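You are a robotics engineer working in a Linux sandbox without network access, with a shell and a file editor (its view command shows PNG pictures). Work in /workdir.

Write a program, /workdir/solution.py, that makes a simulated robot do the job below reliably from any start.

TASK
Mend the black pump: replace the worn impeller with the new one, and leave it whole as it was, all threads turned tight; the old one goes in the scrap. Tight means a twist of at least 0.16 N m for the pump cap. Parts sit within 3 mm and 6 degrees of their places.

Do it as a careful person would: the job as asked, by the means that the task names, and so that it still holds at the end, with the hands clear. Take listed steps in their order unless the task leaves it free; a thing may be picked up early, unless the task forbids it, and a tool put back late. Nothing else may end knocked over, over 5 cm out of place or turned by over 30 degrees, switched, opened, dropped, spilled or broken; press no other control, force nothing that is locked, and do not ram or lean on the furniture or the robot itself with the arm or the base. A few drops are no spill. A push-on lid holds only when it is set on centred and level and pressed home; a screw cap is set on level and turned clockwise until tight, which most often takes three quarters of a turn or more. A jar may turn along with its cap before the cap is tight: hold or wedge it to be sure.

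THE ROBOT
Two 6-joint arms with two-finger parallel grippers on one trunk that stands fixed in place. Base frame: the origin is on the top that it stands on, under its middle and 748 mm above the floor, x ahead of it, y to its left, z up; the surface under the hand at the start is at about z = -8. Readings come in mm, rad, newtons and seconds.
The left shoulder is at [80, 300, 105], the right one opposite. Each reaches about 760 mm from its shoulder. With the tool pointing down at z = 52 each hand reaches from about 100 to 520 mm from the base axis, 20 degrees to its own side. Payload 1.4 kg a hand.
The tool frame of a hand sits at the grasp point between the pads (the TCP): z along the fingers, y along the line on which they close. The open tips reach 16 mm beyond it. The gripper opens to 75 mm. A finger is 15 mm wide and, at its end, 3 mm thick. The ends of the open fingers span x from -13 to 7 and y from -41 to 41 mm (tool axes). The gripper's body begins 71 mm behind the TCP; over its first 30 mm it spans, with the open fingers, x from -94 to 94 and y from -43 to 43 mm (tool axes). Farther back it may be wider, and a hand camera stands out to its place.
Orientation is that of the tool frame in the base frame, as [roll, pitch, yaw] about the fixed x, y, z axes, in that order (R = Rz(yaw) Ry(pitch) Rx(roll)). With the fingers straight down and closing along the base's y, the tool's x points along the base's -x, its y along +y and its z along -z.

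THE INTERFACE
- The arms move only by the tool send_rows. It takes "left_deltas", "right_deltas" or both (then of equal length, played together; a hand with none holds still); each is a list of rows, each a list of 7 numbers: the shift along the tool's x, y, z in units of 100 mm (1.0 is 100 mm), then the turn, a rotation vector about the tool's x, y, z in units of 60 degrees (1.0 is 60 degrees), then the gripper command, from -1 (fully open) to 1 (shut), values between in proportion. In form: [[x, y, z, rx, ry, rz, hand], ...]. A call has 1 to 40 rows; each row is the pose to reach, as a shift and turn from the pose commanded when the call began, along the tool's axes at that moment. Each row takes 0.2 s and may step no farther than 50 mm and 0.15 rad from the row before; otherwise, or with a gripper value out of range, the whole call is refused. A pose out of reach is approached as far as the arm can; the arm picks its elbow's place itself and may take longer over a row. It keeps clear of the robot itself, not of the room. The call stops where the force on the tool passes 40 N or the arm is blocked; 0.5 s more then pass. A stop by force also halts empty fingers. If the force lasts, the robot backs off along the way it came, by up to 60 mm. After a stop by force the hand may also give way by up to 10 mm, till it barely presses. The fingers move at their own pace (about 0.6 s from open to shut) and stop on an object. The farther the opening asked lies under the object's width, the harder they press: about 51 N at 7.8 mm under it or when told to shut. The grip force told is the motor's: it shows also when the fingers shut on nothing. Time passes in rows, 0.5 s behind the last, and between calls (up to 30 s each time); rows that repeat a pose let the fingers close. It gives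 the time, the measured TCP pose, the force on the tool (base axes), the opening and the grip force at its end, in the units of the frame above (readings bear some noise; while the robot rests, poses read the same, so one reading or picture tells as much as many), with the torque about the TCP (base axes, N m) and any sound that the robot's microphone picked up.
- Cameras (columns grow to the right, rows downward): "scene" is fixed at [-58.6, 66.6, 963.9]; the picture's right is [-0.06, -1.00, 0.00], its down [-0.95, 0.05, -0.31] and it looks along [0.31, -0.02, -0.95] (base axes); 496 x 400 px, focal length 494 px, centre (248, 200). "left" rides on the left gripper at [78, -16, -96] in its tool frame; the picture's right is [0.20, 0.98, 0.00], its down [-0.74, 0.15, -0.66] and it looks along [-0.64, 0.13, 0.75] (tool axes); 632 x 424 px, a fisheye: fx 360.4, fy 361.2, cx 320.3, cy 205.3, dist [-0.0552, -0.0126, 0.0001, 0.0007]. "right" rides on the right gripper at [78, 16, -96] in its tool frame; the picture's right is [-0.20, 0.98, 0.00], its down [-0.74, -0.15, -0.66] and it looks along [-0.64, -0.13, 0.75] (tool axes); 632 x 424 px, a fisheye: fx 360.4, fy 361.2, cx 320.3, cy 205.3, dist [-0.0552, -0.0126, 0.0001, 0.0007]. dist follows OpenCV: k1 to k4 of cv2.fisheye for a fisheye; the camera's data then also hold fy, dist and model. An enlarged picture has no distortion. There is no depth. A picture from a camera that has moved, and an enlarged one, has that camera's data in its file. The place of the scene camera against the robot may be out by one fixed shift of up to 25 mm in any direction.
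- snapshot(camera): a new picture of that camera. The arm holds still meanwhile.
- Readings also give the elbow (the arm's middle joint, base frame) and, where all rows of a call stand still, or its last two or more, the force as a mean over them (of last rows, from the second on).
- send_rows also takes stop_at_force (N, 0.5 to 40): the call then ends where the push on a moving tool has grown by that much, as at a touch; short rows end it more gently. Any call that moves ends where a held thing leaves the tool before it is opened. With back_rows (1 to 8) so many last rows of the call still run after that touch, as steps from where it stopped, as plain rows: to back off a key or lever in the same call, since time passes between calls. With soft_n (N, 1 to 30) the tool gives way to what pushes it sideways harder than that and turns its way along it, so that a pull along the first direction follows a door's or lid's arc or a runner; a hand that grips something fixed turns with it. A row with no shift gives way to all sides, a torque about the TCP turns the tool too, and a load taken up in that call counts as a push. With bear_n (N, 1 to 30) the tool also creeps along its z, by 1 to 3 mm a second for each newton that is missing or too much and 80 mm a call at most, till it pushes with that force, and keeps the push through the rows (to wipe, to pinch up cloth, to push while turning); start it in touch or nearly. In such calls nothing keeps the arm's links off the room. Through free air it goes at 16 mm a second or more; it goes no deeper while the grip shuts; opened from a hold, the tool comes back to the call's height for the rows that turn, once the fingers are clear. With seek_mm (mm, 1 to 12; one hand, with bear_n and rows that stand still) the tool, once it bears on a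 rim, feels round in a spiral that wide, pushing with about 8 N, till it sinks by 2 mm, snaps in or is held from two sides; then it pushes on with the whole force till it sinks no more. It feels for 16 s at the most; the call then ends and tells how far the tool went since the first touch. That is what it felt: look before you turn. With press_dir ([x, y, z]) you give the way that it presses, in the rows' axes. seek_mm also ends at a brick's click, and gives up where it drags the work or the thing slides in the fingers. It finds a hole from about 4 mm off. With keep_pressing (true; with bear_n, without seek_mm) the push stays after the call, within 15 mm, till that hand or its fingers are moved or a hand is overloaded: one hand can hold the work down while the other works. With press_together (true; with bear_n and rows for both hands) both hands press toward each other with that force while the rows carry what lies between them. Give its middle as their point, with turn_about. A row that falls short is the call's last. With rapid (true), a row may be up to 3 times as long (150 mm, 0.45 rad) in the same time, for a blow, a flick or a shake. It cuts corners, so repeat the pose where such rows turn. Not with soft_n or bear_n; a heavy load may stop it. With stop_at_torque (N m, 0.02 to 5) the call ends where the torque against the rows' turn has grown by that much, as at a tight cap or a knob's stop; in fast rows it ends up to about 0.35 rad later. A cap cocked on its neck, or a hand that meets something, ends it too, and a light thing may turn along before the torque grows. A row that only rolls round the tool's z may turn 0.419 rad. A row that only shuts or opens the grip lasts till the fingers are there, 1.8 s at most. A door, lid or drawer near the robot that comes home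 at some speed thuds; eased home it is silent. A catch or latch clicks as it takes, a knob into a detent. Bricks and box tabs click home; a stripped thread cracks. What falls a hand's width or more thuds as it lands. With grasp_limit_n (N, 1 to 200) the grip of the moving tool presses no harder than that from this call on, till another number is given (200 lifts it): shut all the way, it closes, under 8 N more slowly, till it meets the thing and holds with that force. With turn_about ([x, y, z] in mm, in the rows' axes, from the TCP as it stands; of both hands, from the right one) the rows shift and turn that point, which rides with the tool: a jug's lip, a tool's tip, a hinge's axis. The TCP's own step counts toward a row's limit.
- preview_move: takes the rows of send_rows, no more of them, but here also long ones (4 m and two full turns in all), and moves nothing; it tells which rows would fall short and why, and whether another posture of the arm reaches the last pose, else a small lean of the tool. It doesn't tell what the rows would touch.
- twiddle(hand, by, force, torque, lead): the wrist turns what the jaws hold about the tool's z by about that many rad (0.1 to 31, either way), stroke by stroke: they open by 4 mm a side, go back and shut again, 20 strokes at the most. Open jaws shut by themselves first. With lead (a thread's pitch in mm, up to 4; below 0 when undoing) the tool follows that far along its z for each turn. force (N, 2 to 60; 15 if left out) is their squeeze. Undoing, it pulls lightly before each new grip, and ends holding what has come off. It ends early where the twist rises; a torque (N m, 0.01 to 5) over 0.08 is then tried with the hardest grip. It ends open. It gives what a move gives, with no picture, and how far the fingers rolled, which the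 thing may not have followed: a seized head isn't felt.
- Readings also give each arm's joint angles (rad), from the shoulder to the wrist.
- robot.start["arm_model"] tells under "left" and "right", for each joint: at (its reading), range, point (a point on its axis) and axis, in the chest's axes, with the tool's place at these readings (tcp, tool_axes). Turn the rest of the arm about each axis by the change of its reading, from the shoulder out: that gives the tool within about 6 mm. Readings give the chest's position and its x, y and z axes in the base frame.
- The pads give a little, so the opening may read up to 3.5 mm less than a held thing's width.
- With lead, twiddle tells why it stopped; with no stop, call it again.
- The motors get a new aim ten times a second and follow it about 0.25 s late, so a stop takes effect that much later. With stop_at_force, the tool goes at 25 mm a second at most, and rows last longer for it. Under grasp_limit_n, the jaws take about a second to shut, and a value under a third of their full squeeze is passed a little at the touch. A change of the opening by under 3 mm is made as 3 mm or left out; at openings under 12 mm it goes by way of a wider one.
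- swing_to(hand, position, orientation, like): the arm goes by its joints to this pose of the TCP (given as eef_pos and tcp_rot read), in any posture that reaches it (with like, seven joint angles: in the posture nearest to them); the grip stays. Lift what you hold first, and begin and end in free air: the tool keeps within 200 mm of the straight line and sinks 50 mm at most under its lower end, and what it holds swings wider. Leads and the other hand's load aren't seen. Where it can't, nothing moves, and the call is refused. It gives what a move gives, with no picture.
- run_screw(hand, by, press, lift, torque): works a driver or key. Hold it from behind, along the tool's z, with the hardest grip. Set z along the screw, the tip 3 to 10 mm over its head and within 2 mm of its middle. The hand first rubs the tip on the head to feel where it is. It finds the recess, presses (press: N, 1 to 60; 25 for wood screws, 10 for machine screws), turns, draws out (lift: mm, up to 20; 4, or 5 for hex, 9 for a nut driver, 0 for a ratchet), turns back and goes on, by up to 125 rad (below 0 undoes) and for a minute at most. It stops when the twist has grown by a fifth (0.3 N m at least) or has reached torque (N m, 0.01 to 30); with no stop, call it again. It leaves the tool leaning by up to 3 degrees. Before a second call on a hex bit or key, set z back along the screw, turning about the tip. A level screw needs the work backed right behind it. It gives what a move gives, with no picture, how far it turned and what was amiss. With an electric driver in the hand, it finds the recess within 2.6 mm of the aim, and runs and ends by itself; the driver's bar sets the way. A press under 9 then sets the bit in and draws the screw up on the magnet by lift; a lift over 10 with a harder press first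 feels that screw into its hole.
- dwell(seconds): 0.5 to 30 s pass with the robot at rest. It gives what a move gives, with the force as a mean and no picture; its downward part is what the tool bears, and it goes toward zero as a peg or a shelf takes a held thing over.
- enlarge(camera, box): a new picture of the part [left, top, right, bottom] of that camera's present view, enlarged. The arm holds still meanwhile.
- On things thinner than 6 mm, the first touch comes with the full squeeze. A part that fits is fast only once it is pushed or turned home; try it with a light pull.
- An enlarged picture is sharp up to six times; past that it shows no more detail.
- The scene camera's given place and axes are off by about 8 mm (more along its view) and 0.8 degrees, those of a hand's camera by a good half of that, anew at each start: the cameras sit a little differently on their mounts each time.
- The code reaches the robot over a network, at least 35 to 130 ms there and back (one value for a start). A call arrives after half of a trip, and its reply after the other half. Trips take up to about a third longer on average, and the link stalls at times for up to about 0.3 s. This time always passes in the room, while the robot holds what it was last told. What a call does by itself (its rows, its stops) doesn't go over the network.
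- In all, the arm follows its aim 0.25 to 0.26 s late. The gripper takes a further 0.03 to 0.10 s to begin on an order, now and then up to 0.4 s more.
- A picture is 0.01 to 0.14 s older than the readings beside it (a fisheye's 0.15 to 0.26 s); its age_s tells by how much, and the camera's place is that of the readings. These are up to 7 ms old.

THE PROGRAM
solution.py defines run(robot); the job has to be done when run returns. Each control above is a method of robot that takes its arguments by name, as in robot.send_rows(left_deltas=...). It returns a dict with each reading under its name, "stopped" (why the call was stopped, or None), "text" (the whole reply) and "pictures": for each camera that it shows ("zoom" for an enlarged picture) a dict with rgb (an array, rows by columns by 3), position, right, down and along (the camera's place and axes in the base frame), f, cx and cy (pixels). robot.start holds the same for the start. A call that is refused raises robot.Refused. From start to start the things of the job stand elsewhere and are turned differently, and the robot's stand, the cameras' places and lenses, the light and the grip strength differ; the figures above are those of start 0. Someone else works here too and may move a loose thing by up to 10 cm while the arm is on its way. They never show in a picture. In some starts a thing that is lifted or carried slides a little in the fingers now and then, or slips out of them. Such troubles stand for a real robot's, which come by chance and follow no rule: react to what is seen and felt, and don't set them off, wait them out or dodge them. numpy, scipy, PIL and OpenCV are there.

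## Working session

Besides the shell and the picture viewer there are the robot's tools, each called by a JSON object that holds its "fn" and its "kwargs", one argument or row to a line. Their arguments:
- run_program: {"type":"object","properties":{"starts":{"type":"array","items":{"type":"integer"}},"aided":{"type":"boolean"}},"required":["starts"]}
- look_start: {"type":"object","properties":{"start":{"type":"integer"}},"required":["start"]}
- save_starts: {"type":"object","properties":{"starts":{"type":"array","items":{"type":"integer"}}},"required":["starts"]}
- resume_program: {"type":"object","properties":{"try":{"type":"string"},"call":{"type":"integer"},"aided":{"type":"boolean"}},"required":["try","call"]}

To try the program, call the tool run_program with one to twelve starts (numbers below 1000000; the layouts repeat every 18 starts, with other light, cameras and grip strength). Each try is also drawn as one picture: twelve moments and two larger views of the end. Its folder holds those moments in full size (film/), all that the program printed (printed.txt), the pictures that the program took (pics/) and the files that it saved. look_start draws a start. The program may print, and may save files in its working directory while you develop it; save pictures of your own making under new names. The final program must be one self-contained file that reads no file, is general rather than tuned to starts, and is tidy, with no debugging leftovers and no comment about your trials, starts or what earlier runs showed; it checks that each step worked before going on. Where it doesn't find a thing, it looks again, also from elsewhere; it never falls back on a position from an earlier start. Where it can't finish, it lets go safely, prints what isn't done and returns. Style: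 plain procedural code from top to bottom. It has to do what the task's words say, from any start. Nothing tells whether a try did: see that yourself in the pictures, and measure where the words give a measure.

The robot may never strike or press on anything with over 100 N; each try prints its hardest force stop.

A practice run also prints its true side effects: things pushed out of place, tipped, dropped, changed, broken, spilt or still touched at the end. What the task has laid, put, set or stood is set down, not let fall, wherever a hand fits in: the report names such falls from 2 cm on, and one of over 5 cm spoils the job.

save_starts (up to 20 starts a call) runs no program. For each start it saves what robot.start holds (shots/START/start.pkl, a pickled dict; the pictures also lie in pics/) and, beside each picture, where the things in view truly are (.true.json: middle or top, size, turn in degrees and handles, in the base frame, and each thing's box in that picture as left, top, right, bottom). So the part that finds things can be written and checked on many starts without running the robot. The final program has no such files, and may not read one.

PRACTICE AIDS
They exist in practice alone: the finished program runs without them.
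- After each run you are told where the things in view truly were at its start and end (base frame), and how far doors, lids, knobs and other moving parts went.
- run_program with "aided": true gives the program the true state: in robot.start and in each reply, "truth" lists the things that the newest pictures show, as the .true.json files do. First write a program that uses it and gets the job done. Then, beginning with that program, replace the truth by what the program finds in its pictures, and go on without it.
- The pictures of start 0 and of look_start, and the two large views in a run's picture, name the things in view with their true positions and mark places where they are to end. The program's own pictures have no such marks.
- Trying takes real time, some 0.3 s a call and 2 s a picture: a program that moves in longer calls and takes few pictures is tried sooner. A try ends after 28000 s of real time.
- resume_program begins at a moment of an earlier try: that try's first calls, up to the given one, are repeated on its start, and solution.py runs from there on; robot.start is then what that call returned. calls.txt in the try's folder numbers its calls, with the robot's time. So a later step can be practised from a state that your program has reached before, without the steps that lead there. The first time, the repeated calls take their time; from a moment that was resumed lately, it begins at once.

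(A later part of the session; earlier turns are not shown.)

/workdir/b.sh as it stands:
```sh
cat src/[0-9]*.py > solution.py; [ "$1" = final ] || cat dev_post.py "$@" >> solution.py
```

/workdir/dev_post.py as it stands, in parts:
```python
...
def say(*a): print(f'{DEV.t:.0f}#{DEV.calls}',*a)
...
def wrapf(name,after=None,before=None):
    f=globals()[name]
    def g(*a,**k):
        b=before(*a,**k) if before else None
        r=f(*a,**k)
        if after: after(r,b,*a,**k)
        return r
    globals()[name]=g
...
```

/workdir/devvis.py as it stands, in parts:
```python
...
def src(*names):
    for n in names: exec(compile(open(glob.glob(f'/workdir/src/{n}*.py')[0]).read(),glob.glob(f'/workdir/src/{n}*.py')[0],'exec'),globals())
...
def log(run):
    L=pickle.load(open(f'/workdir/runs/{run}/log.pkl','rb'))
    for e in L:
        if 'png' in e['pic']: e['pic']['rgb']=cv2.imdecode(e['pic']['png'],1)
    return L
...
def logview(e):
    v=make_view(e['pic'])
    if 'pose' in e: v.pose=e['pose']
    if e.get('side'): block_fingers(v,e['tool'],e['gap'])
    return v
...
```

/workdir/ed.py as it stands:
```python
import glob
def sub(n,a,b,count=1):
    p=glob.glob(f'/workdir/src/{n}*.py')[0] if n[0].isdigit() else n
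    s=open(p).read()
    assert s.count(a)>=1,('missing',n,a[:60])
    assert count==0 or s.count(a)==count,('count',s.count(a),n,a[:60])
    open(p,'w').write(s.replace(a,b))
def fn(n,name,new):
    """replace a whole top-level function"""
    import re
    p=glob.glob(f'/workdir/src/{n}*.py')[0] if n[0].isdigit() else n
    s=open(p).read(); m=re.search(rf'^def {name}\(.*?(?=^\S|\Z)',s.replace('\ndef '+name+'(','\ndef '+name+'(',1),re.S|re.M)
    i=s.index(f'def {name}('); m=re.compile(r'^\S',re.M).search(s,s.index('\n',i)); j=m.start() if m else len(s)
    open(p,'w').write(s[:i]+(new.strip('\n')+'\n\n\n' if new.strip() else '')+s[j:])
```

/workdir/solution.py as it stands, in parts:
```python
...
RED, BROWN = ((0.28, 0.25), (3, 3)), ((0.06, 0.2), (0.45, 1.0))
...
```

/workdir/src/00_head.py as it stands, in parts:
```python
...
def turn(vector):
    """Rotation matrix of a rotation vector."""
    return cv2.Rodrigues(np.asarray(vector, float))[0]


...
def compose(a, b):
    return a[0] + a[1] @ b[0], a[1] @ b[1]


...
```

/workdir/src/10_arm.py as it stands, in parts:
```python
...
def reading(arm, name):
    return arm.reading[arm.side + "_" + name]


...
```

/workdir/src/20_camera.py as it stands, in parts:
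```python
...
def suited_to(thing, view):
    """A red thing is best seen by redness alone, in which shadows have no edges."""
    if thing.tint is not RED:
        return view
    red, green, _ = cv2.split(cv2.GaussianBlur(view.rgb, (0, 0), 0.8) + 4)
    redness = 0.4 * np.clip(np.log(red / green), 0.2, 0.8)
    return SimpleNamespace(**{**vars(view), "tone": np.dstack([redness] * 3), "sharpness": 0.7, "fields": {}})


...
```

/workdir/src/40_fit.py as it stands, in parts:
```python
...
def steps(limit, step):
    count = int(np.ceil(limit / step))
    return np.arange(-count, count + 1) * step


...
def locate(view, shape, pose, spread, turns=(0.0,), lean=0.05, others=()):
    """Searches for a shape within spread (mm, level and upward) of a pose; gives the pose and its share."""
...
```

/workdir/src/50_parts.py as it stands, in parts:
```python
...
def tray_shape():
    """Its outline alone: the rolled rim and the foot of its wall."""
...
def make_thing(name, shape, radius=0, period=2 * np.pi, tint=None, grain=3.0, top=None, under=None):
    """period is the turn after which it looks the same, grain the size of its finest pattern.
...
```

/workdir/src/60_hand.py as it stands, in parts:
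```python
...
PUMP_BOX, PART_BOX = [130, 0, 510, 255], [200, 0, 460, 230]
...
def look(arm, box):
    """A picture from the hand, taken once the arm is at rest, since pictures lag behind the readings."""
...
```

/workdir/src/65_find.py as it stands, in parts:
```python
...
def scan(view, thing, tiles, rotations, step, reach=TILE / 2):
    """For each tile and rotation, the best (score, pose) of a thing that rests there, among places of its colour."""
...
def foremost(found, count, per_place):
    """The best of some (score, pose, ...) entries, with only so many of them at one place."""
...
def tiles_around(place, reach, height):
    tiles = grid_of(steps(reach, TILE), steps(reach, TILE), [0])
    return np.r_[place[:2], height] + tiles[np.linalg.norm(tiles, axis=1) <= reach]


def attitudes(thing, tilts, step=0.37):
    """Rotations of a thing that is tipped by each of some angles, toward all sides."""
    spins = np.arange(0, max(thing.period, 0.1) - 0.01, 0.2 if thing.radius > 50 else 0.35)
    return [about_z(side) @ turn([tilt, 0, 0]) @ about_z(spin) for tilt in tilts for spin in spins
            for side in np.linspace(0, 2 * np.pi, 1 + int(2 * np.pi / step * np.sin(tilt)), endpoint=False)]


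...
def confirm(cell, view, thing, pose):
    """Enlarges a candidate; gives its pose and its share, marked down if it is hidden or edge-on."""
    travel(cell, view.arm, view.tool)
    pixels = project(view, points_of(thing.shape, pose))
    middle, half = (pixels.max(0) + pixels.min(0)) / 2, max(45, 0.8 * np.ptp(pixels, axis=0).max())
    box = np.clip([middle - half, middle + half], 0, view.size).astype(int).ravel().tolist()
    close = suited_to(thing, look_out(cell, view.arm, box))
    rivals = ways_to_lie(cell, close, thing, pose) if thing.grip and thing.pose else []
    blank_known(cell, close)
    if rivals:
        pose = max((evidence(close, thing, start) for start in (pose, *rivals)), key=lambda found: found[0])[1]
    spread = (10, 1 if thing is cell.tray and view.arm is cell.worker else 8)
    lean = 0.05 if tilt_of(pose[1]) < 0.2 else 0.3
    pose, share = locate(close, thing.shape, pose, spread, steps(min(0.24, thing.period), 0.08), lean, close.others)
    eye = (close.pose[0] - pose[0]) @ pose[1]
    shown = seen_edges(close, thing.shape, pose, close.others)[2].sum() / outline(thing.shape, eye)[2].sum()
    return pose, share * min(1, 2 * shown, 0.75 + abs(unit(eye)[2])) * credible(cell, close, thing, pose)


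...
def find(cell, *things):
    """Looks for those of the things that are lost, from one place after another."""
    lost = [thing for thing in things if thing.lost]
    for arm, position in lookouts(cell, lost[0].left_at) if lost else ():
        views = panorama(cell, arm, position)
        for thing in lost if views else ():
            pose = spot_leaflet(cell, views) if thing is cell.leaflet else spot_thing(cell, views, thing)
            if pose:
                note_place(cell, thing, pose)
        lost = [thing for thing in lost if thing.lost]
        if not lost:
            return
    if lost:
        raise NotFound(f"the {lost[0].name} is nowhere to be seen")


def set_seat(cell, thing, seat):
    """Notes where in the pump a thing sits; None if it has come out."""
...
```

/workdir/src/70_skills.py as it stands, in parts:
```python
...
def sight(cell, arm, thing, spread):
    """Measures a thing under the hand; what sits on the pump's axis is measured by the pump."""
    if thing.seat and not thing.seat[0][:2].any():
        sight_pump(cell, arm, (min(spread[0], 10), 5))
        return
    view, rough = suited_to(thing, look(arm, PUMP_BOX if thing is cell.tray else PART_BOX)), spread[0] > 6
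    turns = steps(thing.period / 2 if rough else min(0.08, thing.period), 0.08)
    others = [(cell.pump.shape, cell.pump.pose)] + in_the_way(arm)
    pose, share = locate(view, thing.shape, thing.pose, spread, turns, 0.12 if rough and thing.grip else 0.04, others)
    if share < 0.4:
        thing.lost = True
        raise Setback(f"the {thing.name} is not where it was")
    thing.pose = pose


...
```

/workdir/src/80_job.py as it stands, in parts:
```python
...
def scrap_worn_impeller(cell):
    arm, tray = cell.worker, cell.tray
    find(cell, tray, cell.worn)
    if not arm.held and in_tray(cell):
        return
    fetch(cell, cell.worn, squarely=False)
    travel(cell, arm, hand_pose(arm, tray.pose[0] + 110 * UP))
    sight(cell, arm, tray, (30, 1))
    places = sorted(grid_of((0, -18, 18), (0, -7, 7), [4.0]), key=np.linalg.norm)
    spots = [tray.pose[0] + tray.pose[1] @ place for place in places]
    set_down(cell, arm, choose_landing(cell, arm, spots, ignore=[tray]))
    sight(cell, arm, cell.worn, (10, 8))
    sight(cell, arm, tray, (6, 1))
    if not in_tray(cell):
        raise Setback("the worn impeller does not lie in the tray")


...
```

```bash
cd /workdir && python3 - <<'EOF'
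exec(open('/workdir/ed.py').read())
sub('20','redness = 0.4 * np.clip(','redness = np.clip(')
sub('65','''    spread = (10, 1 if thing is cell.tray and view.arm is cell.worker else 8)
''','')
sub('65','locate(close, thing.shape, pose, spread, steps','locate(close, thing.shape, pose, (10, 8), steps')
EOF
cat > /tmp/u.py <<'EOF'
exec(open('/workdir/devvis.py').read())
src('55','60','65')
import os
tray=make_thing("scrap tray", tray_shape(), 75, np.pi, RED); T=tray.shape; A=[];B=[];C=[];W=[];M=[]
rng=np.random.default_rng(0)
for run in sorted(glob.glob('/workdir/runs/056_*')+glob.glob('/workdir/runs/045_*')):
    L=log(os.path.basename(run)); I=[i for i,e in enumerate(L) if any(x[0]=='scrap tray' for x in e['items'])]
    if len(I)<3: continue
    P=[e for e in L[I[0]-7:I[0]] if e['pic'].get('model')=='fisheye']; V=[suited_to(tray,logview(e)) for e in P]
    for v in V: v.others=[]
    table=[x for x in L[I[0]]['items'] if x[0]=='scrap tray'][0][1][0][2]
    F=foremost([(*m,v) for v in V for m in foremost(scan(v,tray,tiles_around(P[0]['tool'][0],600,table),attitudes(tray,[0]),9.1),5,1)],4,2)
    q,s=locate(suited_to(tray,logview(L[I[0]])),T,F[0][1],(10,8),steps(.24,.08),.05); A.append(s)
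    v=suited_to(tray,logview(L[I[-2]]))
    q,s=locate(v,T,q,(30,6),steps(np.pi/2,.08),.04); B.append(s)
    for k in range(2):
        a=rng.uniform(0,6.3); d=rng.uniform(40,100); w,s=locate(v,T,(q[0]+d*np.array([np.cos(a),np.sin(a),0]),q[1]),(30,6),steps(np.pi/2,.08),.04)
        if np.linalg.norm(w[0]-q[0])>10: W.append(s)
    r,s=locate(suited_to(tray,logview(L[I[-1]])),T,q,(6,4),steps(.08,.08),.04); C.append(s); M.append(np.r_[r[0]-q[0],q[0][2]-table])
for x in (A,B,C,W): print(np.sort(x))
print(np.mean(M,0),np.std(M,0),np.abs(M).max(0))
EOF
time python3 /tmp/u.py
```

```text
[0.64 0.64 0.64 0.74 0.74 0.76 0.79 0.8  0.8  0.83 0.83 0.84 0.85 0.85 0.85 0.86 0.86 0.88 0.88 0.88 0.89 0.89 0.89 0.91]
[0.69 0.7  0.72 0.73 0.74 0.74 0.74 0.75 0.78 0.79 0.79 0.79 0.8  0.8  0.8  0.81 0.81 0.81 0.82 0.82 0.83 0.85 0.88 0.93]
[0.75 0.76 0.78 0.8  0.81 0.81 0.82 0.82 0.84 0.85 0.85 0.85 0.85 0.87 0.87 0.88 0.88 0.89 0.89 0.91 0.93 0.94 0.96 0.97]
[0.17 0.17 0.17 0.23 0.25 0.25 0.26 0.26 0.27 0.27 0.29 0.3  0.3  0.32 0.32 0.32 0.32 0.32 0.35 0.35 0.36 0.36 0.37 0.37 0.37 0.38 0.39 0.41 0.41 0.42 0.44 0.44 0.45 0.45 0.46 0.47 0.47 0.47 0.48
 0.48 0.48 0.49 0.49 0.52 0.56]
[ 0.33 -0.47  0.24  0.17] [1.07 1.16 1.24 2.11] [3.05 3.04 5.28 5.08]
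real	2m19.481s
user	2m31.372s
sys	0m1.788s
```

```bash
cd /workdir && python3 - <<'EOF'
exec(open('/workdir/ed.py').read())
sub('70','''    view, rough = suited_to(thing, look(arm, PUMP_BOX if thing is cell.tray else PART_BOX)), spread[0] > 6
''','''    box, least_share = (PUMP_BOX, 0.52) if thing is cell.tray else (PART_BOX, 0.4)
    view, rough = suited_to(thing, look(arm, box)), spread[0] > 6
''')
sub('70','''    if share < 0.4:
        thing.lost = True''','''    if share < least_share:
        thing.lost = True''')
sub('80','sight(cell, arm, tray, (30, 1))','sight(cell, arm, tray, (30, 6))')
sub('80','sight(cell, arm, tray, (6, 1))','sight(cell, arm, tray, (6, 4))')
EOF
sh b.sh final; python3 lint.py; sh b.sh; cp -r src bak/src_061
for k in "confirm pump" "confirm new" "confirm stra" "confirm cap" "seated" "fingers"; do echo "$k: $(grep -h " $k" runs/056*/dev.txt runs/045*/dev.txt | grep -o ' 0\.[0-9]* *\(pic\|T\|$\)' | grep -o '0\.[0-9]*' | sort -n | head -12 | tr '\n' ' ')"; done; grep " low " runs/056*/dev.txt | cut -c6-70
```

```text
unused attr None
1862 lines
confirm pump: 0.18 0.19 0.19 0.19 0.19 0.2 0.22 0.23 0.24 0.24 0.25 0.25 
confirm new: 0.0 0.0 0.0 0.0 0.1 0.13 0.14 0.16 0.17 0.18 0.2 0.2 
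confirm stra: 0.88 
confirm cap: 0.62 0.7 
seated: 0.52 0.55 0.59 0.62 0.62 0.63 0.63 0.65 0.65 0.66 0.66 0.67 
fingers: 0.59 0.66 0.7 0.7 0.71 0.72 0.72 0.72 0.73 0.73 0.73 0.74 
```

{"fn": "run_program", "kwargs": {
  "starts": [100,101,102,103,104,105,106,107,108,109,110,111],
  "aided": true
}}

```text
start 100: the program ran to its end; ended at 760 s after 646 calls; force stops 0; side effects: none; picture: runs/061_start100/film.png
truly, at the start (base frame, mm): new impeller middle [226.0, -76.0, 11.0], turned 131.0 degrees; pump cap middle [282.0, 118.0, 93.0], turned 8.0 degrees; scrap tray top [439.0, 244.0, 3.0], turned -161.0 degrees; scrap middle [439.0, 244.0, 11.0], turned -161.0 degrees; leaflet middle [513.0, -60.0, 131.0], turned -148.0 degrees
truly, at the end (base frame, mm): pump cap middle [282.0, 118.0, 92.0], turned -137.0 degrees; worn impeller middle [439.0, 245.0, 15.0], turned -100.0 degrees; scrap tray top [439.0, 244.0, 3.0], turned -161.0 degrees; scrap middle [439.0, 244.0, 11.0], turned -161.0 degrees; leaflet middle [513.0, -60.0, 131.0], turned -148.0 degrees
The pump is mended. [960s cpu 80, 3 pecks, 76 pics]

start 101: the program ran to its end; ended at 839 s after 722 calls; force stops 0; side effects: none; picture: runs/061_start101/film.png
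truly, at the start (base frame, mm): new impeller middle [340.0, -76.0, 4.0], turned 152.0 degrees; pump cap middle [313.0, 73.0, 87.0], turned 123.0 degrees; scrap tray top [205.0, 211.0, -4.0], turned -101.0 degrees; scrap middle [205.0, 211.0, 5.0], turned -101.0 degrees; leaflet middle [590.0, -62.0, 125.0], turned -114.0 degrees
truly, at the end (base frame, mm): pump cap middle [313.0, 73.0, 86.0], turned -97.0 degrees; worn impeller middle [205.0, 212.0, 8.0], turned -86.0 degrees; scrap tray top [205.0, 211.0, -4.0], turned -101.0 degrees; scrap middle [205.0, 211.0, 5.0], turned -101.0 degrees; leaflet middle [590.0, -62.0, 125.0], turned -114.0 degrees
The pump is mended. [1061s cpu 90, 3 pecks, 84 pics]

start 102: the program ran to its end; ended at 819 s after 731 calls; force stops 0; side effects: none; picture: runs/061_start102/film.png
truly, at the start (base frame, mm): new impeller middle [593.0, -420.0, 10.0], turned 141.0 degrees; pump cap middle [374.0, -180.0, 92.0], turned 52.0 degrees; scrap tray top [108.0, -85.0, 2.0], turned -50.0 degrees; leaflet middle [579.0, -33.0, 130.0], turned -32.0 degrees; scrap middle [108.0, -85.0, 10.0], turned -50.0 degrees
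truly, at the end (base frame, mm): pump cap middle [374.0, -180.0, 91.0], turned -49.0 degrees; worn impeller middle [108.0, -85.0, 14.0], turned 15.0 degrees; scrap tray top [108.0, -85.0, 2.0], turned -50.0 degrees; scrap middle [108.0, -85.0, 10.0], turned -50.0 degrees; leaflet middle [579.0, -33.0, 130.0], turned -32.0 degrees
The pump is mended. [1035s cpu 86, 3 pecks, 77 pics]

start 103: the program ran to its end; ended at 837 s after 753 calls; force stops 0; side effects: none; picture: runs/061_start103/film.png
truly, at the start (base frame, mm): new impeller middle [225.0, -121.0, 3.0], turned 110.0 degrees; pump cap middle [298.0, 73.0, 86.0], turned 128.0 degrees; scrap tray top [263.0, 357.0, -5.0], turned -77.0 degrees; leaflet middle [516.0, 184.0, 124.0], turned -105.0 degrees; scrap middle [263.0, 357.0, 4.0], turned -77.0 degrees
truly, at the end (base frame, mm): pump cap middle [298.0, 73.0, 85.0], turned -95.0 degrees; worn impeller middle [260.0, 357.0, 7.0], turned -29.0 degrees; scrap tray top [263.0, 357.0, -5.0], turned -77.0 degrees; scrap middle [263.0, 357.0, 4.0], turned -77.0 degrees; leaflet middle [516.0, 184.0, 124.0], turned -105.0 degrees
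The pump is mended. [1043s cpu 91, 6 pecks, 86 pics]

start 104: the program ran to its end; ended at 728 s after 634 calls; force stops 0; side effects: none; picture: runs/061_start104/film.png
truly, at the start (base frame, mm): new impeller middle [388.0, -382.0, 4.0], turned 137.0 degrees; pump cap middle [292.0, -264.0, 86.0], turned -51.0 degrees; scrap tray top [154.0, -161.0, -4.0], turned -49.0 degrees; leaflet middle [488.0, -126.0, 125.0], turned -64.0 degrees; scrap middle [154.0, -161.0, 5.0], turned -49.0 degrees
truly, at the end (base frame, mm): pump cap middle [292.0, -264.0, 86.0], turned 129.0 degrees; worn impeller middle [155.0, -161.0, 8.0], turned 0.0 degrees; scrap tray top [154.0, -161.0, -4.0], turned -49.0 degrees; scrap middle [154.0, -161.0, 5.0], turned -49.0 degrees; leaflet middle [488.0, -126.0, 125.0], turned -64.0 degrees
The pump is mended. [981s cpu 84, 3 pecks, 72 pics]

start 105: the program ran to its end; ended at 755 s after 686 calls; force stops 0; side effects: none; picture: runs/061_start105/film.png
truly, at the start (base frame, mm): new impeller middle [508.0, -269.0, 3.0], turned 7.0 degrees; pump cap middle [381.0, -206.0, 85.0], turned 96.0 degrees; scrap tray top [106.0, -101.0, -5.0], turned -72.0 degrees; leaflet middle [619.0, -28.0, 123.0], turned -52.0 degrees; scrap middle [106.0, -101.0, 3.0], turned -72.0 degrees
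truly, at the end (base frame, mm): pump cap middle [381.0, -206.0, 84.0], turned -77.0 degrees; worn impeller middle [106.0, -100.0, 7.0], turned 14.0 degrees; scrap tray top [106.0, -101.0, -5.0], turned -72.0 degrees; scrap middle [106.0, -101.0, 3.0], turned -72.0 degrees
The pump is mended. [997s cpu 85, 3 pecks, 75 pics]

start 106: the program ran to its end; ended at 981 s after 818 calls; force stops 0; side effects: none; picture: runs/061_start106/film.png
truly, at the start (base frame, mm): new impeller middle [417.0, -55.0, 11.0], turned -175.0 degrees; pump cap middle [318.0, -154.0, 93.0], turned -83.0 degrees; scrap tray top [369.0, 121.0, 3.0], turned -95.0 degrees; scrap middle [369.0, 121.0, 12.0], turned -95.0 degrees; leaflet middle [601.0, -63.0, 132.0], turned -82.0 degrees
truly, at the end (base frame, mm): pump cap middle [318.0, -154.0, 93.0], turned -83.0 degrees; worn impeller middle [362.0, 102.0, 15.0], turned -174.0 degrees; scrap tray top [369.0, 121.0, 3.0], turned -95.0 degrees; scrap middle [369.0, 121.0, 12.0], turned -95.0 degrees
384#275 STOP the held thing left the tool | Setback: the cap has left the fingers | The pump is mended. [1205s cpu 124, 3 pecks, 99 pics]

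start 107: the program ran to its end; ended at 758 s after 671 calls; force stops 0; side effects: none; picture: runs/061_start107/film.png
truly, at the start (base frame, mm): new impeller middle [405.0, -123.0, 2.0], turned -130.0 degrees; pump cap middle [353.0, -236.0, 85.0], turned 93.0 degrees; scrap tray top [147.0, -111.0, -6.0], turned -21.0 degrees; leaflet middle [559.0, -36.0, 123.0], turned -39.0 degrees; scrap middle [147.0, -111.0, 3.0], turned -21.0 degrees
truly, at the end (base frame, mm): pump cap middle [353.0, -236.0, 84.0], turned -45.0 degrees; worn impeller middle [146.0, -111.0, 6.0], turned 16.0 degrees; scrap tray top [147.0, -111.0, -6.0], turned -21.0 degrees; scrap middle [147.0, -111.0, 3.0], turned -21.0 degrees; leaflet middle [559.0, -36.0, 123.0], turned -39.0 degrees
The pump is mended. [995s cpu 87, 3 pecks, 78 pics]

start 108: the program ran to its end; ended at 779 s after 662 calls; force stops 0; side effects: none; picture: runs/061_start108/film.png
truly, at the start (base frame, mm): new impeller middle [253.0, -163.0, 4.0], turned 133.0 degrees; pump cap middle [287.0, 86.0, 86.0], turned -56.0 degrees; scrap tray top [191.0, 251.0, -4.0], turned -117.0 degrees; scrap middle [191.0, 251.0, 5.0], turned -117.0 degrees; leaflet middle [571.0, 74.0, 125.0], turned -102.0 degrees
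truly, at the end (base frame, mm): pump cap middle [287.0, 86.0, 86.0], turned -96.0 degrees; worn impeller middle [191.0, 256.0, 8.0], turned -58.0 degrees; scrap tray top [191.0, 251.0, -4.0], turned -117.0 degrees; scrap middle [191.0, 251.0, 5.0], turned -117.0 degrees; leaflet middle [571.0, 74.0, 125.0], turned -102.0 degrees
389#287 OOR row 3 (row 3: the arm would meet the robot's body; short by 4.0 mm and 0.017 rad | The pump is mended. [981s cpu 80, 3 pecks, 75 pics]

start 109: the program ran to its end; ended at 757 s after 684 calls; force stops 0; side effects: none; picture: runs/061_start109/film.png
truly, at the start (base frame, mm): new impeller middle [366.0, -184.0, 11.0], turned -179.0 degrees; pump cap middle [285.0, 82.0, 94.0], turned 67.0 degrees; scrap tray top [316.0, 327.0, 3.0], turned -80.0 degrees; scrap middle [316.0, 327.0, 12.0], turned -80.0 degrees; leaflet middle [543.0, 134.0, 132.0], turned -88.0 degrees
truly, at the end (base frame, mm): pump cap middle [285.0, 82.0, 93.0], turned -96.0 degrees; worn impeller middle [315.0, 327.0, 15.0], turned -44.0 degrees; scrap tray top [316.0, 327.0, 3.0], turned -80.0 degrees; scrap middle [316.0, 327.0, 12.0], turned -80.0 degrees; leaflet middle [543.0, 134.0, 132.0], turned -88.0 degrees
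The pump is mended. [974s cpu 81, 3 pecks, 74 pics]

start 110: the program ran to its end; ended at 716 s after 628 calls; force stops 0; side effects: none; picture: runs/061_start110/film.png
truly, at the start (base frame, mm): new impeller middle [234.0, -67.0, 12.0], turned 45.0 degrees; pump cap middle [298.0, -185.0, 95.0], turned 134.0 degrees; scrap tray top [112.0, -120.0, 4.0], turned -26.0 degrees; leaflet middle [583.0, -73.0, 133.0], turned -52.0 degrees; scrap middle [112.0, -120.0, 12.0], turned -26.0 degrees
truly, at the end (base frame, mm): pump cap middle [298.0, -185.0, 93.0], turned 135.0 degrees; worn impeller middle [112.0, -121.0, 16.0], turned 1.0 degrees; scrap tray top [112.0, -120.0, 4.0], turned -26.0 degrees; scrap middle [112.0, -120.0, 12.0], turned -26.0 degrees; leaflet middle [583.0, -73.0, 133.0], turned -52.0 degrees
The pump is mended. [898s cpu 79, 3 pecks, 72 pics]

start 111: the program ran to its end; ended at 962 s after 832 calls; force stops 0; side effects: none; picture: runs/061_start111/film.png
truly, at the start (base frame, mm): new impeller middle [511.0, -306.0, 3.0], turned 14.0 degrees; pump cap middle [402.0, -195.0, 84.0], turned -40.0 degrees; scrap tray top [232.0, -121.0, -5.0], turned -22.0 degrees; scrap middle [232.0, -121.0, 3.0], turned -22.0 degrees; leaflet middle [476.0, -28.0, 124.0], turned -44.0 degrees
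truly, at the end (base frame, mm): pump cap middle [402.0, -195.0, 84.0], turned -75.0 degrees; worn impeller middle [233.0, -120.0, 7.0], turned -15.0 degrees; scrap tray top [232.0, -121.0, -5.0], turned -22.0 degrees; scrap middle [232.0, -121.0, 3.0], turned -22.0 degrees; leaflet middle [476.0, -28.0, 124.0], turned -44.0 degrees
489#365 MOVED pump cap [338.0, -381.0, 12.0] [398.0, -371.0, 12.0] 0 | Setback: the cap is not where it was | The pump is mended. [1201s cpu 134, 3 pecks, 99 pics]
```

```bash
cd /workdir; grep " low " runs/061*/dev.txt | cut -c6-70; for s in 105 111; do grep -A14 "take .* cap" runs/061_start$s/dev.txt | tail -10 | cut -c1-100; done; grep "press 9" runs/061_start103/dev.txt; grep -h "seated" runs/061*/dev.txt | cut -d' ' -f3- | cut -c1-90; grep -h -B1 "found pump\|found new" runs/061*/dev.txt | grep confirm | awk '{print $3, $(NF-2)}' | sort | tr '\n' ' '; for s in $(seq 100 111); do grep "press 9" runs/061_start$s/dev.txt | tail -1 | cut -c17-; done
```

```text
523#447 hold cap [ 0.1 -0.2  0.1][-0.2  0.2  0.3] T[381, -208, 113]y-42t0
545#474  press 9 [ 0.3  0.5 77.2] 9.7 T[380, -205, 92]y-43t4
554#484 let go cap [ 378.5 -205.7   74.6] T[381, -206, 90]y-76t0
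597#529 let go cap [ 378.6 -207.1   72. ] T[381, -206, 89]y102t0
640#575 let go cap [ 378.8 -207.5   70.5] T[381, -206, 87]y-75t0
683#621 let go cap [ 378.6 -206.5   69.9] T[381, -206, 86]y102t0
725#666 let go cap [ 378.9 -207.    68. ] T[381, -206, 84]y-74t0
741#678  tight 1.34 T[381, -206, 84]y-77t0
745#681 let go cap [ 378.9 -208.    68.6] T[381, -206, 84]y-77t0
The pump is mended.
716#585 hold cap [-0.3 -0.5  0.1][-0.2  0.   0.2] T[399, -198, 118]y-40t1
746#620  press 9 [ 0.1  0.  77.1] 9.2 T[401, -195, 92]y-40t4
755#630 let go cap [ 390.2 -191.7   67.9] T[402, -195, 90]y-74t0
798#675 let go cap [ 390.4 -192.6   66.3] T[402, -195, 89]y103t0
842#720 let go cap [ 390.8 -192.6   63.5] T[402, -195, 87]y-74t0
887#766 let go cap [ 390.3 -192.7   63.2] T[402, -195, 86]y102t0
932#811 let go cap [ 390.5 -193.6   61.7] T[402, -195, 84]y-73t0
949#824  tight 0.84 T[402, -195, 84]y-75t0
952#827 let go cap [ 390.5 -193.7   62. ] T[402, -195, 84]y-75t0
The pump is mended.
484#397  press 9 [ 2.3  0.5 55.7] 10.4 T[298, 71, 60]y25t1
494#408  press 9 [ 1.3  2.1 55.8] 10.2 T[300, 72, 60]y25t1
502#414  press 9 [ 2.7  2.6 55.6] 9.3 T[301, 71, 60]y25t1
517#430  press 9 [ 0.5  0.7 49.8] 10.2 T[298, 73, 53]y27t0
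586#503  press 9 [ 0.2  1.  70.4] 9.9 T[297, 74, 73]y-93t2
644#562  press 9 [ 2.   1.5 77.5] 9.7 T[298, 73, 91]y-94t0
[-0.  -0.4 45.6][  0.6  -1.2 179.9] 0.69 T[282, 118, 56]y163t0
[ 0.1  0.3 69.9][0.1 0.  0.4] 0.72 T[282, 118, 80]y-137t0
[ 0.   0.3 45. ][ 1.2 -1.2  0.8] 0.74 T[313, 73, 49]y24t1
[ 0.9  0.5 69.7][ 0.  -0.1  0.1] 0.74 T[313, 72, 73]y-98t0
[-0.3  0.  45.5][ 1.5 -0.4 -0.1] 0.83 T[374, -180, 55]y72t2
[ 0.8  0.3 69.7][-0.3  0.1  0.5] 0.77 T[374, -180, 79]y-48t0
[-0.1  0.3 45.6][ 0.6 -0.4  1.4] 0.74 T[298, 73, 48]y27t1
[-0.   0.5 70.1][-0.5  0.5 -0. ] 0.6 T[298, 74, 72]y-93t0
[-0.3  0.5 46. ][0.1 0.1 0.2] 0.74 T[293, -264, 50]y69t1
[ 0.3  0.1 69.8][0.  0.2 0. ] 0.63 T[292, -264, 73]y-50t0
[-0.8  0.1 46.9][ 1.5 -0.7 -0.5] 0.68 T[381, -206, 48]y-43t1
[ 0.4  0.2 69.9][-0.1  0.2 -0.9] 0.59 T[381, -206, 72]y-43t0
[ 0.1 -0.  45. ][  0.1  -0.2 120.3] 0.71 T[318, -154, 56]y-143t0
[-0.3  0.4 69.7][-0.1 -0.1 -0.6] 0.76 T[317, -154, 80]y-84t0
[-0.2  0.6 46. ][-0.3 -0.4 -0.1] 0.62 T[353, -236, 47]y136t0
[ 0.7 -0.  69.5][ 0.2 -0.  -0.4] 0.56 T[353, -237, 71]y-45t0
[-0.2 -0.  45.4][ 1.2 -0.2  0. ] 0.76 T[287, 86, 49]y24t1
[-0.   0.6 69.8][-0.3  0.2  0.6] 0.68 T[287, 86, 73]y-95t0
[ 0.1 -0.1 44.7][ -0.1  -0.2 120.8] 0.82 T[285, 82, 56]y-155t0
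[ 0.3  1.2 69.6][-0.3 -0.1 -0.1] 0.77 T[286, 82, 80]y-96t0
[-0.1  0.2 45. ][ 0.8 -0.4  0.1] 0.82 T[298, -185, 57]y-44t1
[ 0.1  0.4 69.5][-0.  -0.1  0.1] 0.73 T[297, -185, 81]y-45t0
[-0.2  0.3 45.9][ 0.8 -1.3  0.3] 0.68 T[402, -195, 48]y-40t2
[ 0.1  0.6 69.3][ 0.3  0.1 -0.3] 0.57 T[402, -196, 72]y-41t0
new 0.51 new 0.54 new 0.55 new 0.56 new 0.59 new 0.59 new 0.61 new 0.61 new 0.63 new 0.63 new 0.66 new 0.74 pump 0.49 pump 0.59 pump 0.59 pump 0.61 pump 0.61 pump 0.62 pump 0.62 pump 0.63 pump 0.63 pump 0.64 pump 0.66 pump 0.7  [-0.4  1.2 77.5] 12.6 T[282, 118, 98]y-137t0
 [ 2.4  1.7 77.2] 9.4 T[313, 73, 92]y-97t0
 [ 1.9  2.1 76.4] 9.3 T[374, -180, 97]y-48t0
 [ 2.   1.5 77.5] 9.7 T[298, 73, 91]y-94t0
 [-0.4  0.5 76.4] 9.9 T[292, -264, 92]y130t0
 [ 0.3  0.5 77.2] 9.7 T[380, -205, 92]y-43t4
 [-0.5 -0.4 77.1] 10.5 T[318, -154, 99]y-83t0
 [ 1.   1.  75.9] 9.2 T[353, -236, 90]y-45t0
 [ 0.5 -0.1 77.3] 9.7 T[287, 86, 92]y-96t0
 [ 2.2  1.5 75.6] 10.3 T[285, 82, 99]y-96t0
 [-1.1  1.4 76.6] 11.0 T[298, -185, 99]y136t0
 [ 0.1  0.  77.1] 9.2 T[401, -195, 92]y-40t4
```

```bash
cd /workdir && for f in runs/045*/dev.txt runs/056*/dev.txt runs/061*/dev.txt; do awk '/panorama/{n++; s=s substr($3,1,1)} /found pump/{s=s "P"} /found new/{s=s "N"} /found scrap/{s=s "T"} /found leaf/{s=s "L"} /off\?/{exit} END{printf "%s ", s}' $f; done; echo; ls runs/061_start105/cell_*; cat > x_cock.py <<'EOF'
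_h=hover_over_pump; _k=[0]
def hover_over_pump(cell,arm):
    _h(cell,arm); _k[0]+=1
    if _k[0]==1:
        arm.hold=compose(arm.hold,(np.zeros(3),turn([0.0,0.16,0]))); say('COCK')
wrapf('follow_poses',lambda r,b,arm,p,*a,**k: len(p)==1 and DEV.cell.cap.seat and abs(reading(arm,'wrist_torque')[2])>.2 and say('  tq',reading(arm,'wrist_torque')[2]))
EOF
C=$(ls runs/061_start105/cell_* | sed 's/.*cell_//;s/.pkl//' | sort -n | tail -1); echo "resume('061_start105',$C,6)" >> x_cock.py; sh b.sh x_cock.py; echo $C; sed -n "$((C-1)),$((C+1))p" runs/061_start105/calls.txt
```

```text
lPlLTN lPlLTN lrPrLTN lPrLTN lPrLTN lPlLTN lPlLTN lPlLTrN lPrLTN lPlLTrN lrPrLTN lrPrLTN lPlLTN lPlLTrN lPrLTN lPrLTN lrPrLTN lPrLTN lrPrLTN lPrLTN lPlLTN lPlLTN lPlLTN lPlLTN lPlLTN lPlLTrN lPrLTN lPlLTrN lPrLTN lPrLTN lPrLTlN lPrLTN lPlLTN lPlLTN lPrLTN lrPrLTN 
runs/061_start105/cell_189.pkl
runs/061_start105/cell_222.pkl
runs/061_start105/cell_252.pkl
runs/061_start105/cell_297.pkl
runs/061_start105/cell_372.pkl
runs/061_start105/cell_442.pkl
442
441 516.9 s dwell
442 517.0 s enlarge
443 517.5 s preview_move
```

{"fn": "resume_program", "kwargs": {
  "try": "061_start105",
  "call": 442,
  "aided": true
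}}

```text
start 105: the program ran to its end; ended at 1442 s after 498 calls; force stops 0; side effects: none; picture: runs/062_start105/film.png
truly, at the start (base frame, mm): new impeller middle [508.0, -269.0, 3.0], turned 7.0 degrees; pump cap middle [381.0, -206.0, 85.0], turned 96.0 degrees; scrap tray top [106.0, -101.0, -5.0], turned -72.0 degrees; leaflet middle [619.0, -28.0, 123.0], turned -52.0 degrees; scrap middle [106.0, -101.0, 3.0], turned -72.0 degrees
truly, at the end (base frame, mm): new impeller middle [381.0, -206.0, 48.0], turned -43.0 degrees; pump cap middle [381.0, -206.0, 84.0], turned -82.0 degrees; worn impeller middle [106.0, -100.0, 7.0], turned 14.0 degrees; scrap tray top [106.0, -101.0, -5.0], turned -72.0 degrees; scrap middle [106.0, -101.0, 3.0], turned -72.0 degrees
Setback: the cap is not on the pump as it was | The pump is mended. [2085s cpu 1206, 1 pecks, 48 pics]
```

```bash
cd /workdir && cat $(ls -d runs/* | tail -1)/dev.txt | cut -c1-110
```

```text
522#447 hold cap [ 0.   0.3 -0.3][-0.2  0.2  0.3] T[381, -208, 113]y-42t0
528#454 COCK
543#470  press 9 [ 0.8  1.5 79.5] 10.1 T[379, -202, 94]y-42t8
552#480 let go cap [ 378.4 -208.6   75.2] T[379, -202, 93]y-76t4
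Setback: the cap is not on the pump as it was
562#486 BACK OFF pic 5
589#525 panorama right [ 378.  -205.8  157.3] 7 to pic 12
1103#640 panorama right [ 215.  -254.1  157.3] 7 to pic 38
1128#646  confirm cap [ 375.5 -204.8   73.3] t5 0.58 pic 39
1128#646 found cap [ 375.5 -204.8   73.3] y-75t5 T[379, -202, 93]y-76t4
1197#693 let go cap [ 377.9 -206.2   76.3] T[382, -210, 92]y102t4
1242#740 let go cap [ 378.7 -208.6   75.2] T[381, -206, 90]y-81t0
1284#785 let go cap [ 378.7 -208.    72.7] T[381, -206, 89]y102t0
1325#828 let go cap [ 379.6 -209.4   71.3] T[381, -206, 87]y-75t0
1368#873 let go cap [ 379.6 -209.1   69.2] T[381, -206, 86]y102t0
1408#915   tq 0.24
1408#916   tq 0.35
1412#919 let go cap [ 379.5 -208.4   68.4] T[381, -206, 84]y-74t0
1428#930   tq 0.36
1428#931   tq 0.62
1429#932   tq 1.45
1429#932  tight 1.45 T[381, -206, 84]y-82t0
1433#935 let go cap [ 378.7 -207.5   68.4] T[381, -206, 84]y-82t0
The pump is mended.
```

```bash
cd /workdir && python3 - <<'EOF'
exec(open('/workdir/ed.py').read())
sub('65','''    lost = [thing for thing in things if thing.lost]
    for arm, position''','''    lost = [thing for thing in things if thing.lost]
    for thing in lost:
        set_seat(cell, thing, None)
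    for arm, position''')
EOF
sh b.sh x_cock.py
```

```text
(no output)
```

{"fn": "resume_program", "kwargs": {
  "try": "061_start105",
  "call": 442,
  "aided": true
}}

```text
start 105: the program ran to its end; ended at 892 s after 343 calls; force stops 0; side effects: none; picture: runs/063_start105/film.png
truly, at the start (base frame, mm): new impeller middle [508.0, -269.0, 3.0], turned 7.0 degrees; pump cap middle [381.0, -206.0, 85.0], turned 96.0 degrees; scrap tray top [106.0, -101.0, -5.0], turned -72.0 degrees; leaflet middle [619.0, -28.0, 123.0], turned -52.0 degrees; scrap middle [106.0, -101.0, 3.0], turned -72.0 degrees
truly, at the end (base frame, mm): coin strainer middle [381.0, -206.0, 72.0], turned -43.0 degrees; pump cap middle [381.0, -206.0, 84.0], turned 137.0 degrees; worn impeller middle [106.0, -100.0, 7.0], turned 14.0 degrees; scrap tray top [106.0, -101.0, -5.0], turned -72.0 degrees; scrap middle [106.0, -101.0, 3.0], turned -72.0 degrees
Setback: the cap is not on the pump as it was | The pump is mended. [431s cpu 85, 2 pecks, 27 pics]
```

```bash
cd /workdir && cat $(ls -d runs/* | tail -1)/dev.txt | cut -c1-110
```

```text
522#447 hold cap [-0.1 -0.2 -0.2][-0.2  0.2  0.3] T[381, -208, 113]y-42t0
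527#453 COCK
551#481  press 9 [ 1.7  1.7 79.6] 9.7 T[379, -203, 94]y-43t8
560#491 let go cap [ 378.1 -207.8   75.2] T[379, -201, 93]y-77t5
Setback: the cap is not on the pump as it was
572#500 BACK OFF pic 6
598#539 panorama right [ 378.6 -208.3  157.3] 7 to pic 13
628#543  confirm cap [ 377.6 -205.2   76.2] t5 0.66 pic 14
628#543 found cap [ 377.6 -205.2   76.2] y-77t5 T[379, -201, 93]y-77t5
628#544 take right cap T[379, -201, 93]y-77t5
685#571 hold cap [ 1.1  0.1 -0.2][-0.1  0.2  0.2] T[378, -202, 116]y-76t5
693#577 hold cap [-0.   0.  -0.1][ 0.1 -0.1 -0.1] T[383, -207, 110]y138t1
707#592  press 9 [ 1.8  0.4 77.6] 9.2 T[381, -206, 90]y137t0
716#602 let go cap [ 379.4 -208.2   73.2] T[381, -206, 90]y103t0
760#648 let go cap [ 379.3 -208.5   72. ] T[381, -206, 89]y-80t0
803#694 let go cap [ 379.1 -207.3   70.6] T[381, -206, 87]y103t0
846#740 let go cap [ 379.1 -207.7   68.3] T[381, -206, 86]y-81t0
879#773   tq 0.21
880#774   tq 0.25
880#775   tq 0.31
881#776   tq 0.38
882#777   tq 0.99
882#777  tight 0.99 T[381, -206, 84]y137t0
886#780 let go cap [ 379.3 -208.    67.7] T[381, -206, 84]y137t0
The pump is mended.
```

```bash
cd /workdir && sh b.sh && cp -r src bak/src_064
```

```text
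(no output)
```

{"fn": "run_program", "kwargs": {
  "starts": [112,113,114,115,116,117,118,119,120,121,122,123],
  "aided": true
}}

```text
start 112: the program ran to its end; ended at 825 s after 725 calls; force stops 0; side effects: none; picture: runs/064_start112/film.png
truly, at the start (base frame, mm): new impeller middle [236.0, -372.0, 3.0], turned -105.0 degrees; pump cap middle [343.0, -224.0, 85.0], turned 94.0 degrees; scrap tray top [266.0, 51.0, -5.0], turned -69.0 degrees; scrap middle [266.0, 51.0, 3.0], turned -69.0 degrees; leaflet middle [613.0, -97.0, 123.0], turned -53.0 degrees
truly, at the end (base frame, mm): pump cap middle [343.0, -224.0, 84.0], turned -50.0 degrees; worn impeller middle [266.0, 54.0, 7.0], turned 2.0 degrees; scrap tray top [266.0, 51.0, -5.0], turned -69.0 degrees; scrap middle [266.0, 51.0, 3.0], turned -69.0 degrees; enamel mug middle [48.0, 680.0, 31.0], turned -10.0 degrees
The pump is mended. [1230s cpu 122, 5 pecks, 87 pics]

start 113: the program ran to its end; ended at 873 s after 729 calls; force stops 0; side effects: none; picture: runs/064_start113/film.png
truly, at the start (base frame, mm): new impeller middle [494.0, -201.0, 5.0], turned -81.0 degrees; pump cap middle [351.0, -176.0, 86.0], turned -46.0 degrees; scrap tray top [125.0, -84.0, -3.0], turned -29.0 degrees; leaflet middle [579.0, -8.0, 125.0], turned -50.0 degrees; scrap middle [125.0, -84.0, 5.0], turned -29.0 degrees
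truly, at the end (base frame, mm): pump cap middle [351.0, -176.0, 86.0], turned -47.0 degrees; worn impeller middle [124.0, -84.0, 9.0], turned 1.0 degrees; scrap tray top [125.0, -83.0, -3.0], turned -29.0 degrees; scrap middle [125.0, -83.0, 5.0], turned -29.0 degrees
507#380 MOVED coin strainer [273.0, 19.0, 3.0] [193.0, 21.0, 3.0] 0 | Setback: the strainer is not where it was | The pump is mended. [1226s cpu 107, 3 pecks, 83 pics]

start 114: the program ran to its end; ended at 910 s after 781 calls; force stops 0; side effects: none; picture: runs/064_start114/film.png
truly, at the start (base frame, mm): new impeller middle [349.0, -457.0, 11.0], turned 100.0 degrees; pump cap middle [246.0, -289.0, 93.0], turned -88.0 degrees; scrap tray top [121.0, -136.0, 3.0], turned -94.0 degrees; leaflet middle [525.0, -250.0, 132.0], turned -91.0 degrees; scrap middle [121.0, -136.0, 12.0], turned -94.0 degrees; enamel mug middle [574.0, 603.0, 39.0], turned -48.0 degrees
truly, at the end (base frame, mm): pump cap middle [246.0, -289.0, 93.0], turned -89.0 degrees; worn impeller middle [121.0, -137.0, 15.0], turned -28.0 degrees; scrap tray top [121.0, -136.0, 3.0], turned -94.0 degrees; scrap middle [121.0, -136.0, 12.0], turned -94.0 degrees; leaflet middle [525.0, -250.0, 132.0], turned -91.0 degrees
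537#421 MOVED coin strainer [207.0, 29.0, 9.0] [269.0, 35.0, 9.0] 0 | Setback: the strainer is not where it was | The pump is mended. [1341s cpu 140, 3 pecks, 92 pics]

start 115: the program ran to its end; ended at 767 s after 666 calls; force stops 0; side effects: none; picture: runs/064_start115/film.png
truly, at the start (base frame, mm): new impeller middle [447.0, -431.0, 3.0], turned -68.0 degrees; pump cap middle [311.0, -203.0, 84.0], turned -46.0 degrees; scrap tray top [196.0, -61.0, -5.0], turned -65.0 degrees; leaflet middle [554.0, -131.0, 123.0], turned -54.0 degrees; scrap middle [196.0, -61.0, 3.0], turned -65.0 degrees
truly, at the end (base frame, mm): pump cap middle [311.0, -203.0, 84.0], turned 134.0 degrees; worn impeller middle [196.0, -61.0, 7.0], turned -1.0 degrees; scrap tray top [196.0, -61.0, -5.0], turned -65.0 degrees; scrap middle [196.0, -61.0, 3.0], turned -65.0 degrees; leaflet middle [554.0, -131.0, 123.0], turned -54.0 degrees
The pump is mended. [1154s cpu 93, 4 pecks, 75 pics]

start 116: the program ran to its end; ended at 755 s after 666 calls; force stops 0; side effects: none; picture: runs/064_start116/film.png
truly, at the start (base frame, mm): new impeller middle [242.0, -56.0, 8.0], turned 75.0 degrees; pump cap middle [281.0, 121.0, 89.0], turned -130.0 degrees; scrap tray top [441.0, 334.0, 0.0], turned -156.0 degrees; scrap middle [441.0, 334.0, 8.0], turned -156.0 degrees; leaflet middle [529.0, -59.0, 128.0], turned -120.0 degrees
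truly, at the end (base frame, mm): pump cap middle [281.0, 121.0, 89.0], turned -130.0 degrees; worn impeller middle [440.0, 334.0, 12.0], turned -87.0 degrees; scrap tray top [441.0, 334.0, 0.0], turned -156.0 degrees; scrap middle [441.0, 334.0, 8.0], turned -156.0 degrees; leaflet middle [529.0, -59.0, 128.0], turned -120.0 degrees
The pump is mended. [1165s cpu 101, 3 pecks, 75 pics]

start 117: the program ran to its end; ended at 768 s after 660 calls; force stops 0; side effects: none; picture: runs/064_start117/film.png
truly, at the start (base frame, mm): new impeller middle [188.0, -35.0, 6.0], turned 128.0 degrees; pump cap middle [338.0, 151.0, 88.0], turned -60.0 degrees; scrap tray top [447.0, 389.0, -2.0], turned -108.0 degrees; scrap middle [447.0, 389.0, 7.0], turned -108.0 degrees; leaflet middle [510.0, 4.0, 127.0], turned -129.0 degrees
truly, at the end (base frame, mm): pump cap middle [338.0, 151.0, 88.0], turned -135.0 degrees; worn impeller middle [449.0, 389.0, 10.0], turned -87.0 degrees; scrap tray top [447.0, 389.0, -2.0], turned -108.0 degrees; scrap middle [447.0, 389.0, 7.0], turned -108.0 degrees; leaflet middle [510.0, 4.0, 127.0], turned -129.0 degrees
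The pump is mended. [1154s cpu 96, 3 pecks, 74 pics]

start 118: the program ran to its end; ended at 735 s after 637 calls; force stops 0; side effects: none; picture: runs/064_start118/film.png
truly, at the start (base frame, mm): new impeller middle [226.0, -76.0, 11.0], turned 131.0 degrees; pump cap middle [282.0, 118.0, 93.0], turned 8.0 degrees; scrap tray top [439.0, 244.0, 3.0], turned -161.0 degrees; scrap middle [439.0, 244.0, 11.0], turned -161.0 degrees; leaflet middle [513.0, -60.0, 131.0], turned -148.0 degrees
truly, at the end (base frame, mm): pump cap middle [282.0, 118.0, 92.0], turned -138.0 degrees; worn impeller middle [440.0, 245.0, 15.0], turned -100.0 degrees; scrap tray top [439.0, 244.0, 3.0], turned -161.0 degrees; scrap middle [439.0, 244.0, 11.0], turned -161.0 degrees; leaflet middle [513.0, -60.0, 131.0], turned -148.0 degrees
The pump is mended. [1093s cpu 95, 3 pecks, 71 pics]

start 119: the program ran to its end; ended at 784 s after 709 calls; force stops 0; side effects: none; picture: runs/064_start119/film.png
truly, at the start (base frame, mm): new impeller middle [340.0, -76.0, 4.0], turned 152.0 degrees; pump cap middle [313.0, 73.0, 87.0], turned 123.0 degrees; scrap tray top [205.0, 211.0, -4.0], turned -101.0 degrees; scrap middle [205.0, 211.0, 5.0], turned -101.0 degrees; leaflet middle [587.0, -61.0, 125.0], turned -115.0 degrees
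truly, at the end (base frame, mm): pump cap middle [313.0, 73.0, 86.0], turned -97.0 degrees; worn impeller middle [208.0, 212.0, 8.0], turned -87.0 degrees; scrap tray top [205.0, 211.0, -4.0], turned -101.0 degrees; scrap middle [205.0, 211.0, 5.0], turned -101.0 degrees; leaflet middle [587.0, -61.0, 125.0], turned -115.0 degrees
The pump is mended. [1177s cpu 100, 4 pecks, 78 pics]

start 120: the program ran to its end; ended at 821 s after 709 calls; force stops 0; side effects: none; picture: runs/064_start120/film.png
truly, at the start (base frame, mm): new impeller middle [593.0, -420.0, 10.0], turned 141.0 degrees; pump cap middle [374.0, -180.0, 92.0], turned 52.0 degrees; scrap tray top [108.0, -85.0, 2.0], turned -50.0 degrees; leaflet middle [579.0, -33.0, 130.0], turned -32.0 degrees; scrap middle [108.0, -85.0, 10.0], turned -50.0 degrees
truly, at the end (base frame, mm): pump cap middle [374.0, -180.0, 91.0], turned -49.0 degrees; worn impeller middle [107.0, -84.0, 14.0], turned 15.0 degrees; scrap tray top [108.0, -85.0, 2.0], turned -50.0 degrees; scrap middle [108.0, -85.0, 10.0], turned -50.0 degrees; leaflet middle [579.0, -33.0, 130.0], turned -32.0 degrees
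The pump is mended. [1200s cpu 96, 3 pecks, 76 pics]

start 121: the program ran to its end; ended at 843 s after 737 calls; force stops 0; side effects: none; picture: runs/064_start121/film.png
truly, at the start (base frame, mm): new impeller middle [225.0, -121.0, 3.0], turned 110.0 degrees; pump cap middle [298.0, 73.0, 86.0], turned 128.0 degrees; scrap tray top [263.0, 357.0, -5.0], turned -77.0 degrees; leaflet middle [516.0, 184.0, 124.0], turned -105.0 degrees; scrap middle [263.0, 357.0, 4.0], turned -77.0 degrees
truly, at the end (base frame, mm): pump cap middle [298.0, 73.0, 85.0], turned -95.0 degrees; worn impeller middle [261.0, 357.0, 7.0], turned -29.0 degrees; scrap tray top [263.0, 357.0, -5.0], turned -77.0 degrees; scrap middle [263.0, 357.0, 4.0], turned -77.0 degrees; leaflet middle [516.0, 184.0, 124.0], turned -105.0 degrees
The pump is mended. [1218s cpu 105, 3 pecks, 85 pics]

start 122: the program ran to its end; ended at 735 s after 627 calls; force stops 0; side effects: none; picture: runs/064_start122/film.png
truly, at the start (base frame, mm): new impeller middle [388.0, -382.0, 4.0], turned 137.0 degrees; pump cap middle [292.0, -264.0, 86.0], turned -51.0 degrees; scrap tray top [154.0, -161.0, -4.0], turned -49.0 degrees; leaflet middle [488.0, -126.0, 125.0], turned -64.0 degrees; scrap middle [154.0, -161.0, 5.0], turned -49.0 degrees
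truly, at the end (base frame, mm): pump cap middle [292.0, -264.0, 86.0], turned 128.0 degrees; worn impeller middle [154.0, -161.0, 8.0], turned 1.0 degrees; scrap tray top [154.0, -161.0, -4.0], turned -49.0 degrees; scrap middle [154.0, -161.0, 5.0], turned -49.0 degrees; leaflet middle [488.0, -126.0, 125.0], turned -64.0 degrees
The pump is mended. [1042s cpu 84, 3 pecks, 70 pics]

start 123: the program ran to its end; ended at 774 s after 665 calls; force stops 0; side effects: none; picture: runs/064_start123/film.png
truly, at the start (base frame, mm): new impeller middle [508.0, -269.0, 3.0], turned 7.0 degrees; pump cap middle [381.0, -206.0, 85.0], turned 96.0 degrees; scrap tray top [106.0, -101.0, -5.0], turned -72.0 degrees; leaflet middle [619.0, -28.0, 123.0], turned -52.0 degrees; scrap middle [106.0, -101.0, 3.0], turned -72.0 degrees
truly, at the end (base frame, mm): pump cap middle [381.0, -206.0, 84.0], turned -43.0 degrees; worn impeller middle [105.0, -103.0, 7.0], turned 15.0 degrees; scrap tray top [106.0, -101.0, -5.0], turned -72.0 degrees; scrap middle [106.0, -101.0, 3.0], turned -72.0 degrees
The pump is mended. [1095s cpu 90, 3 pecks, 72 pics]
```

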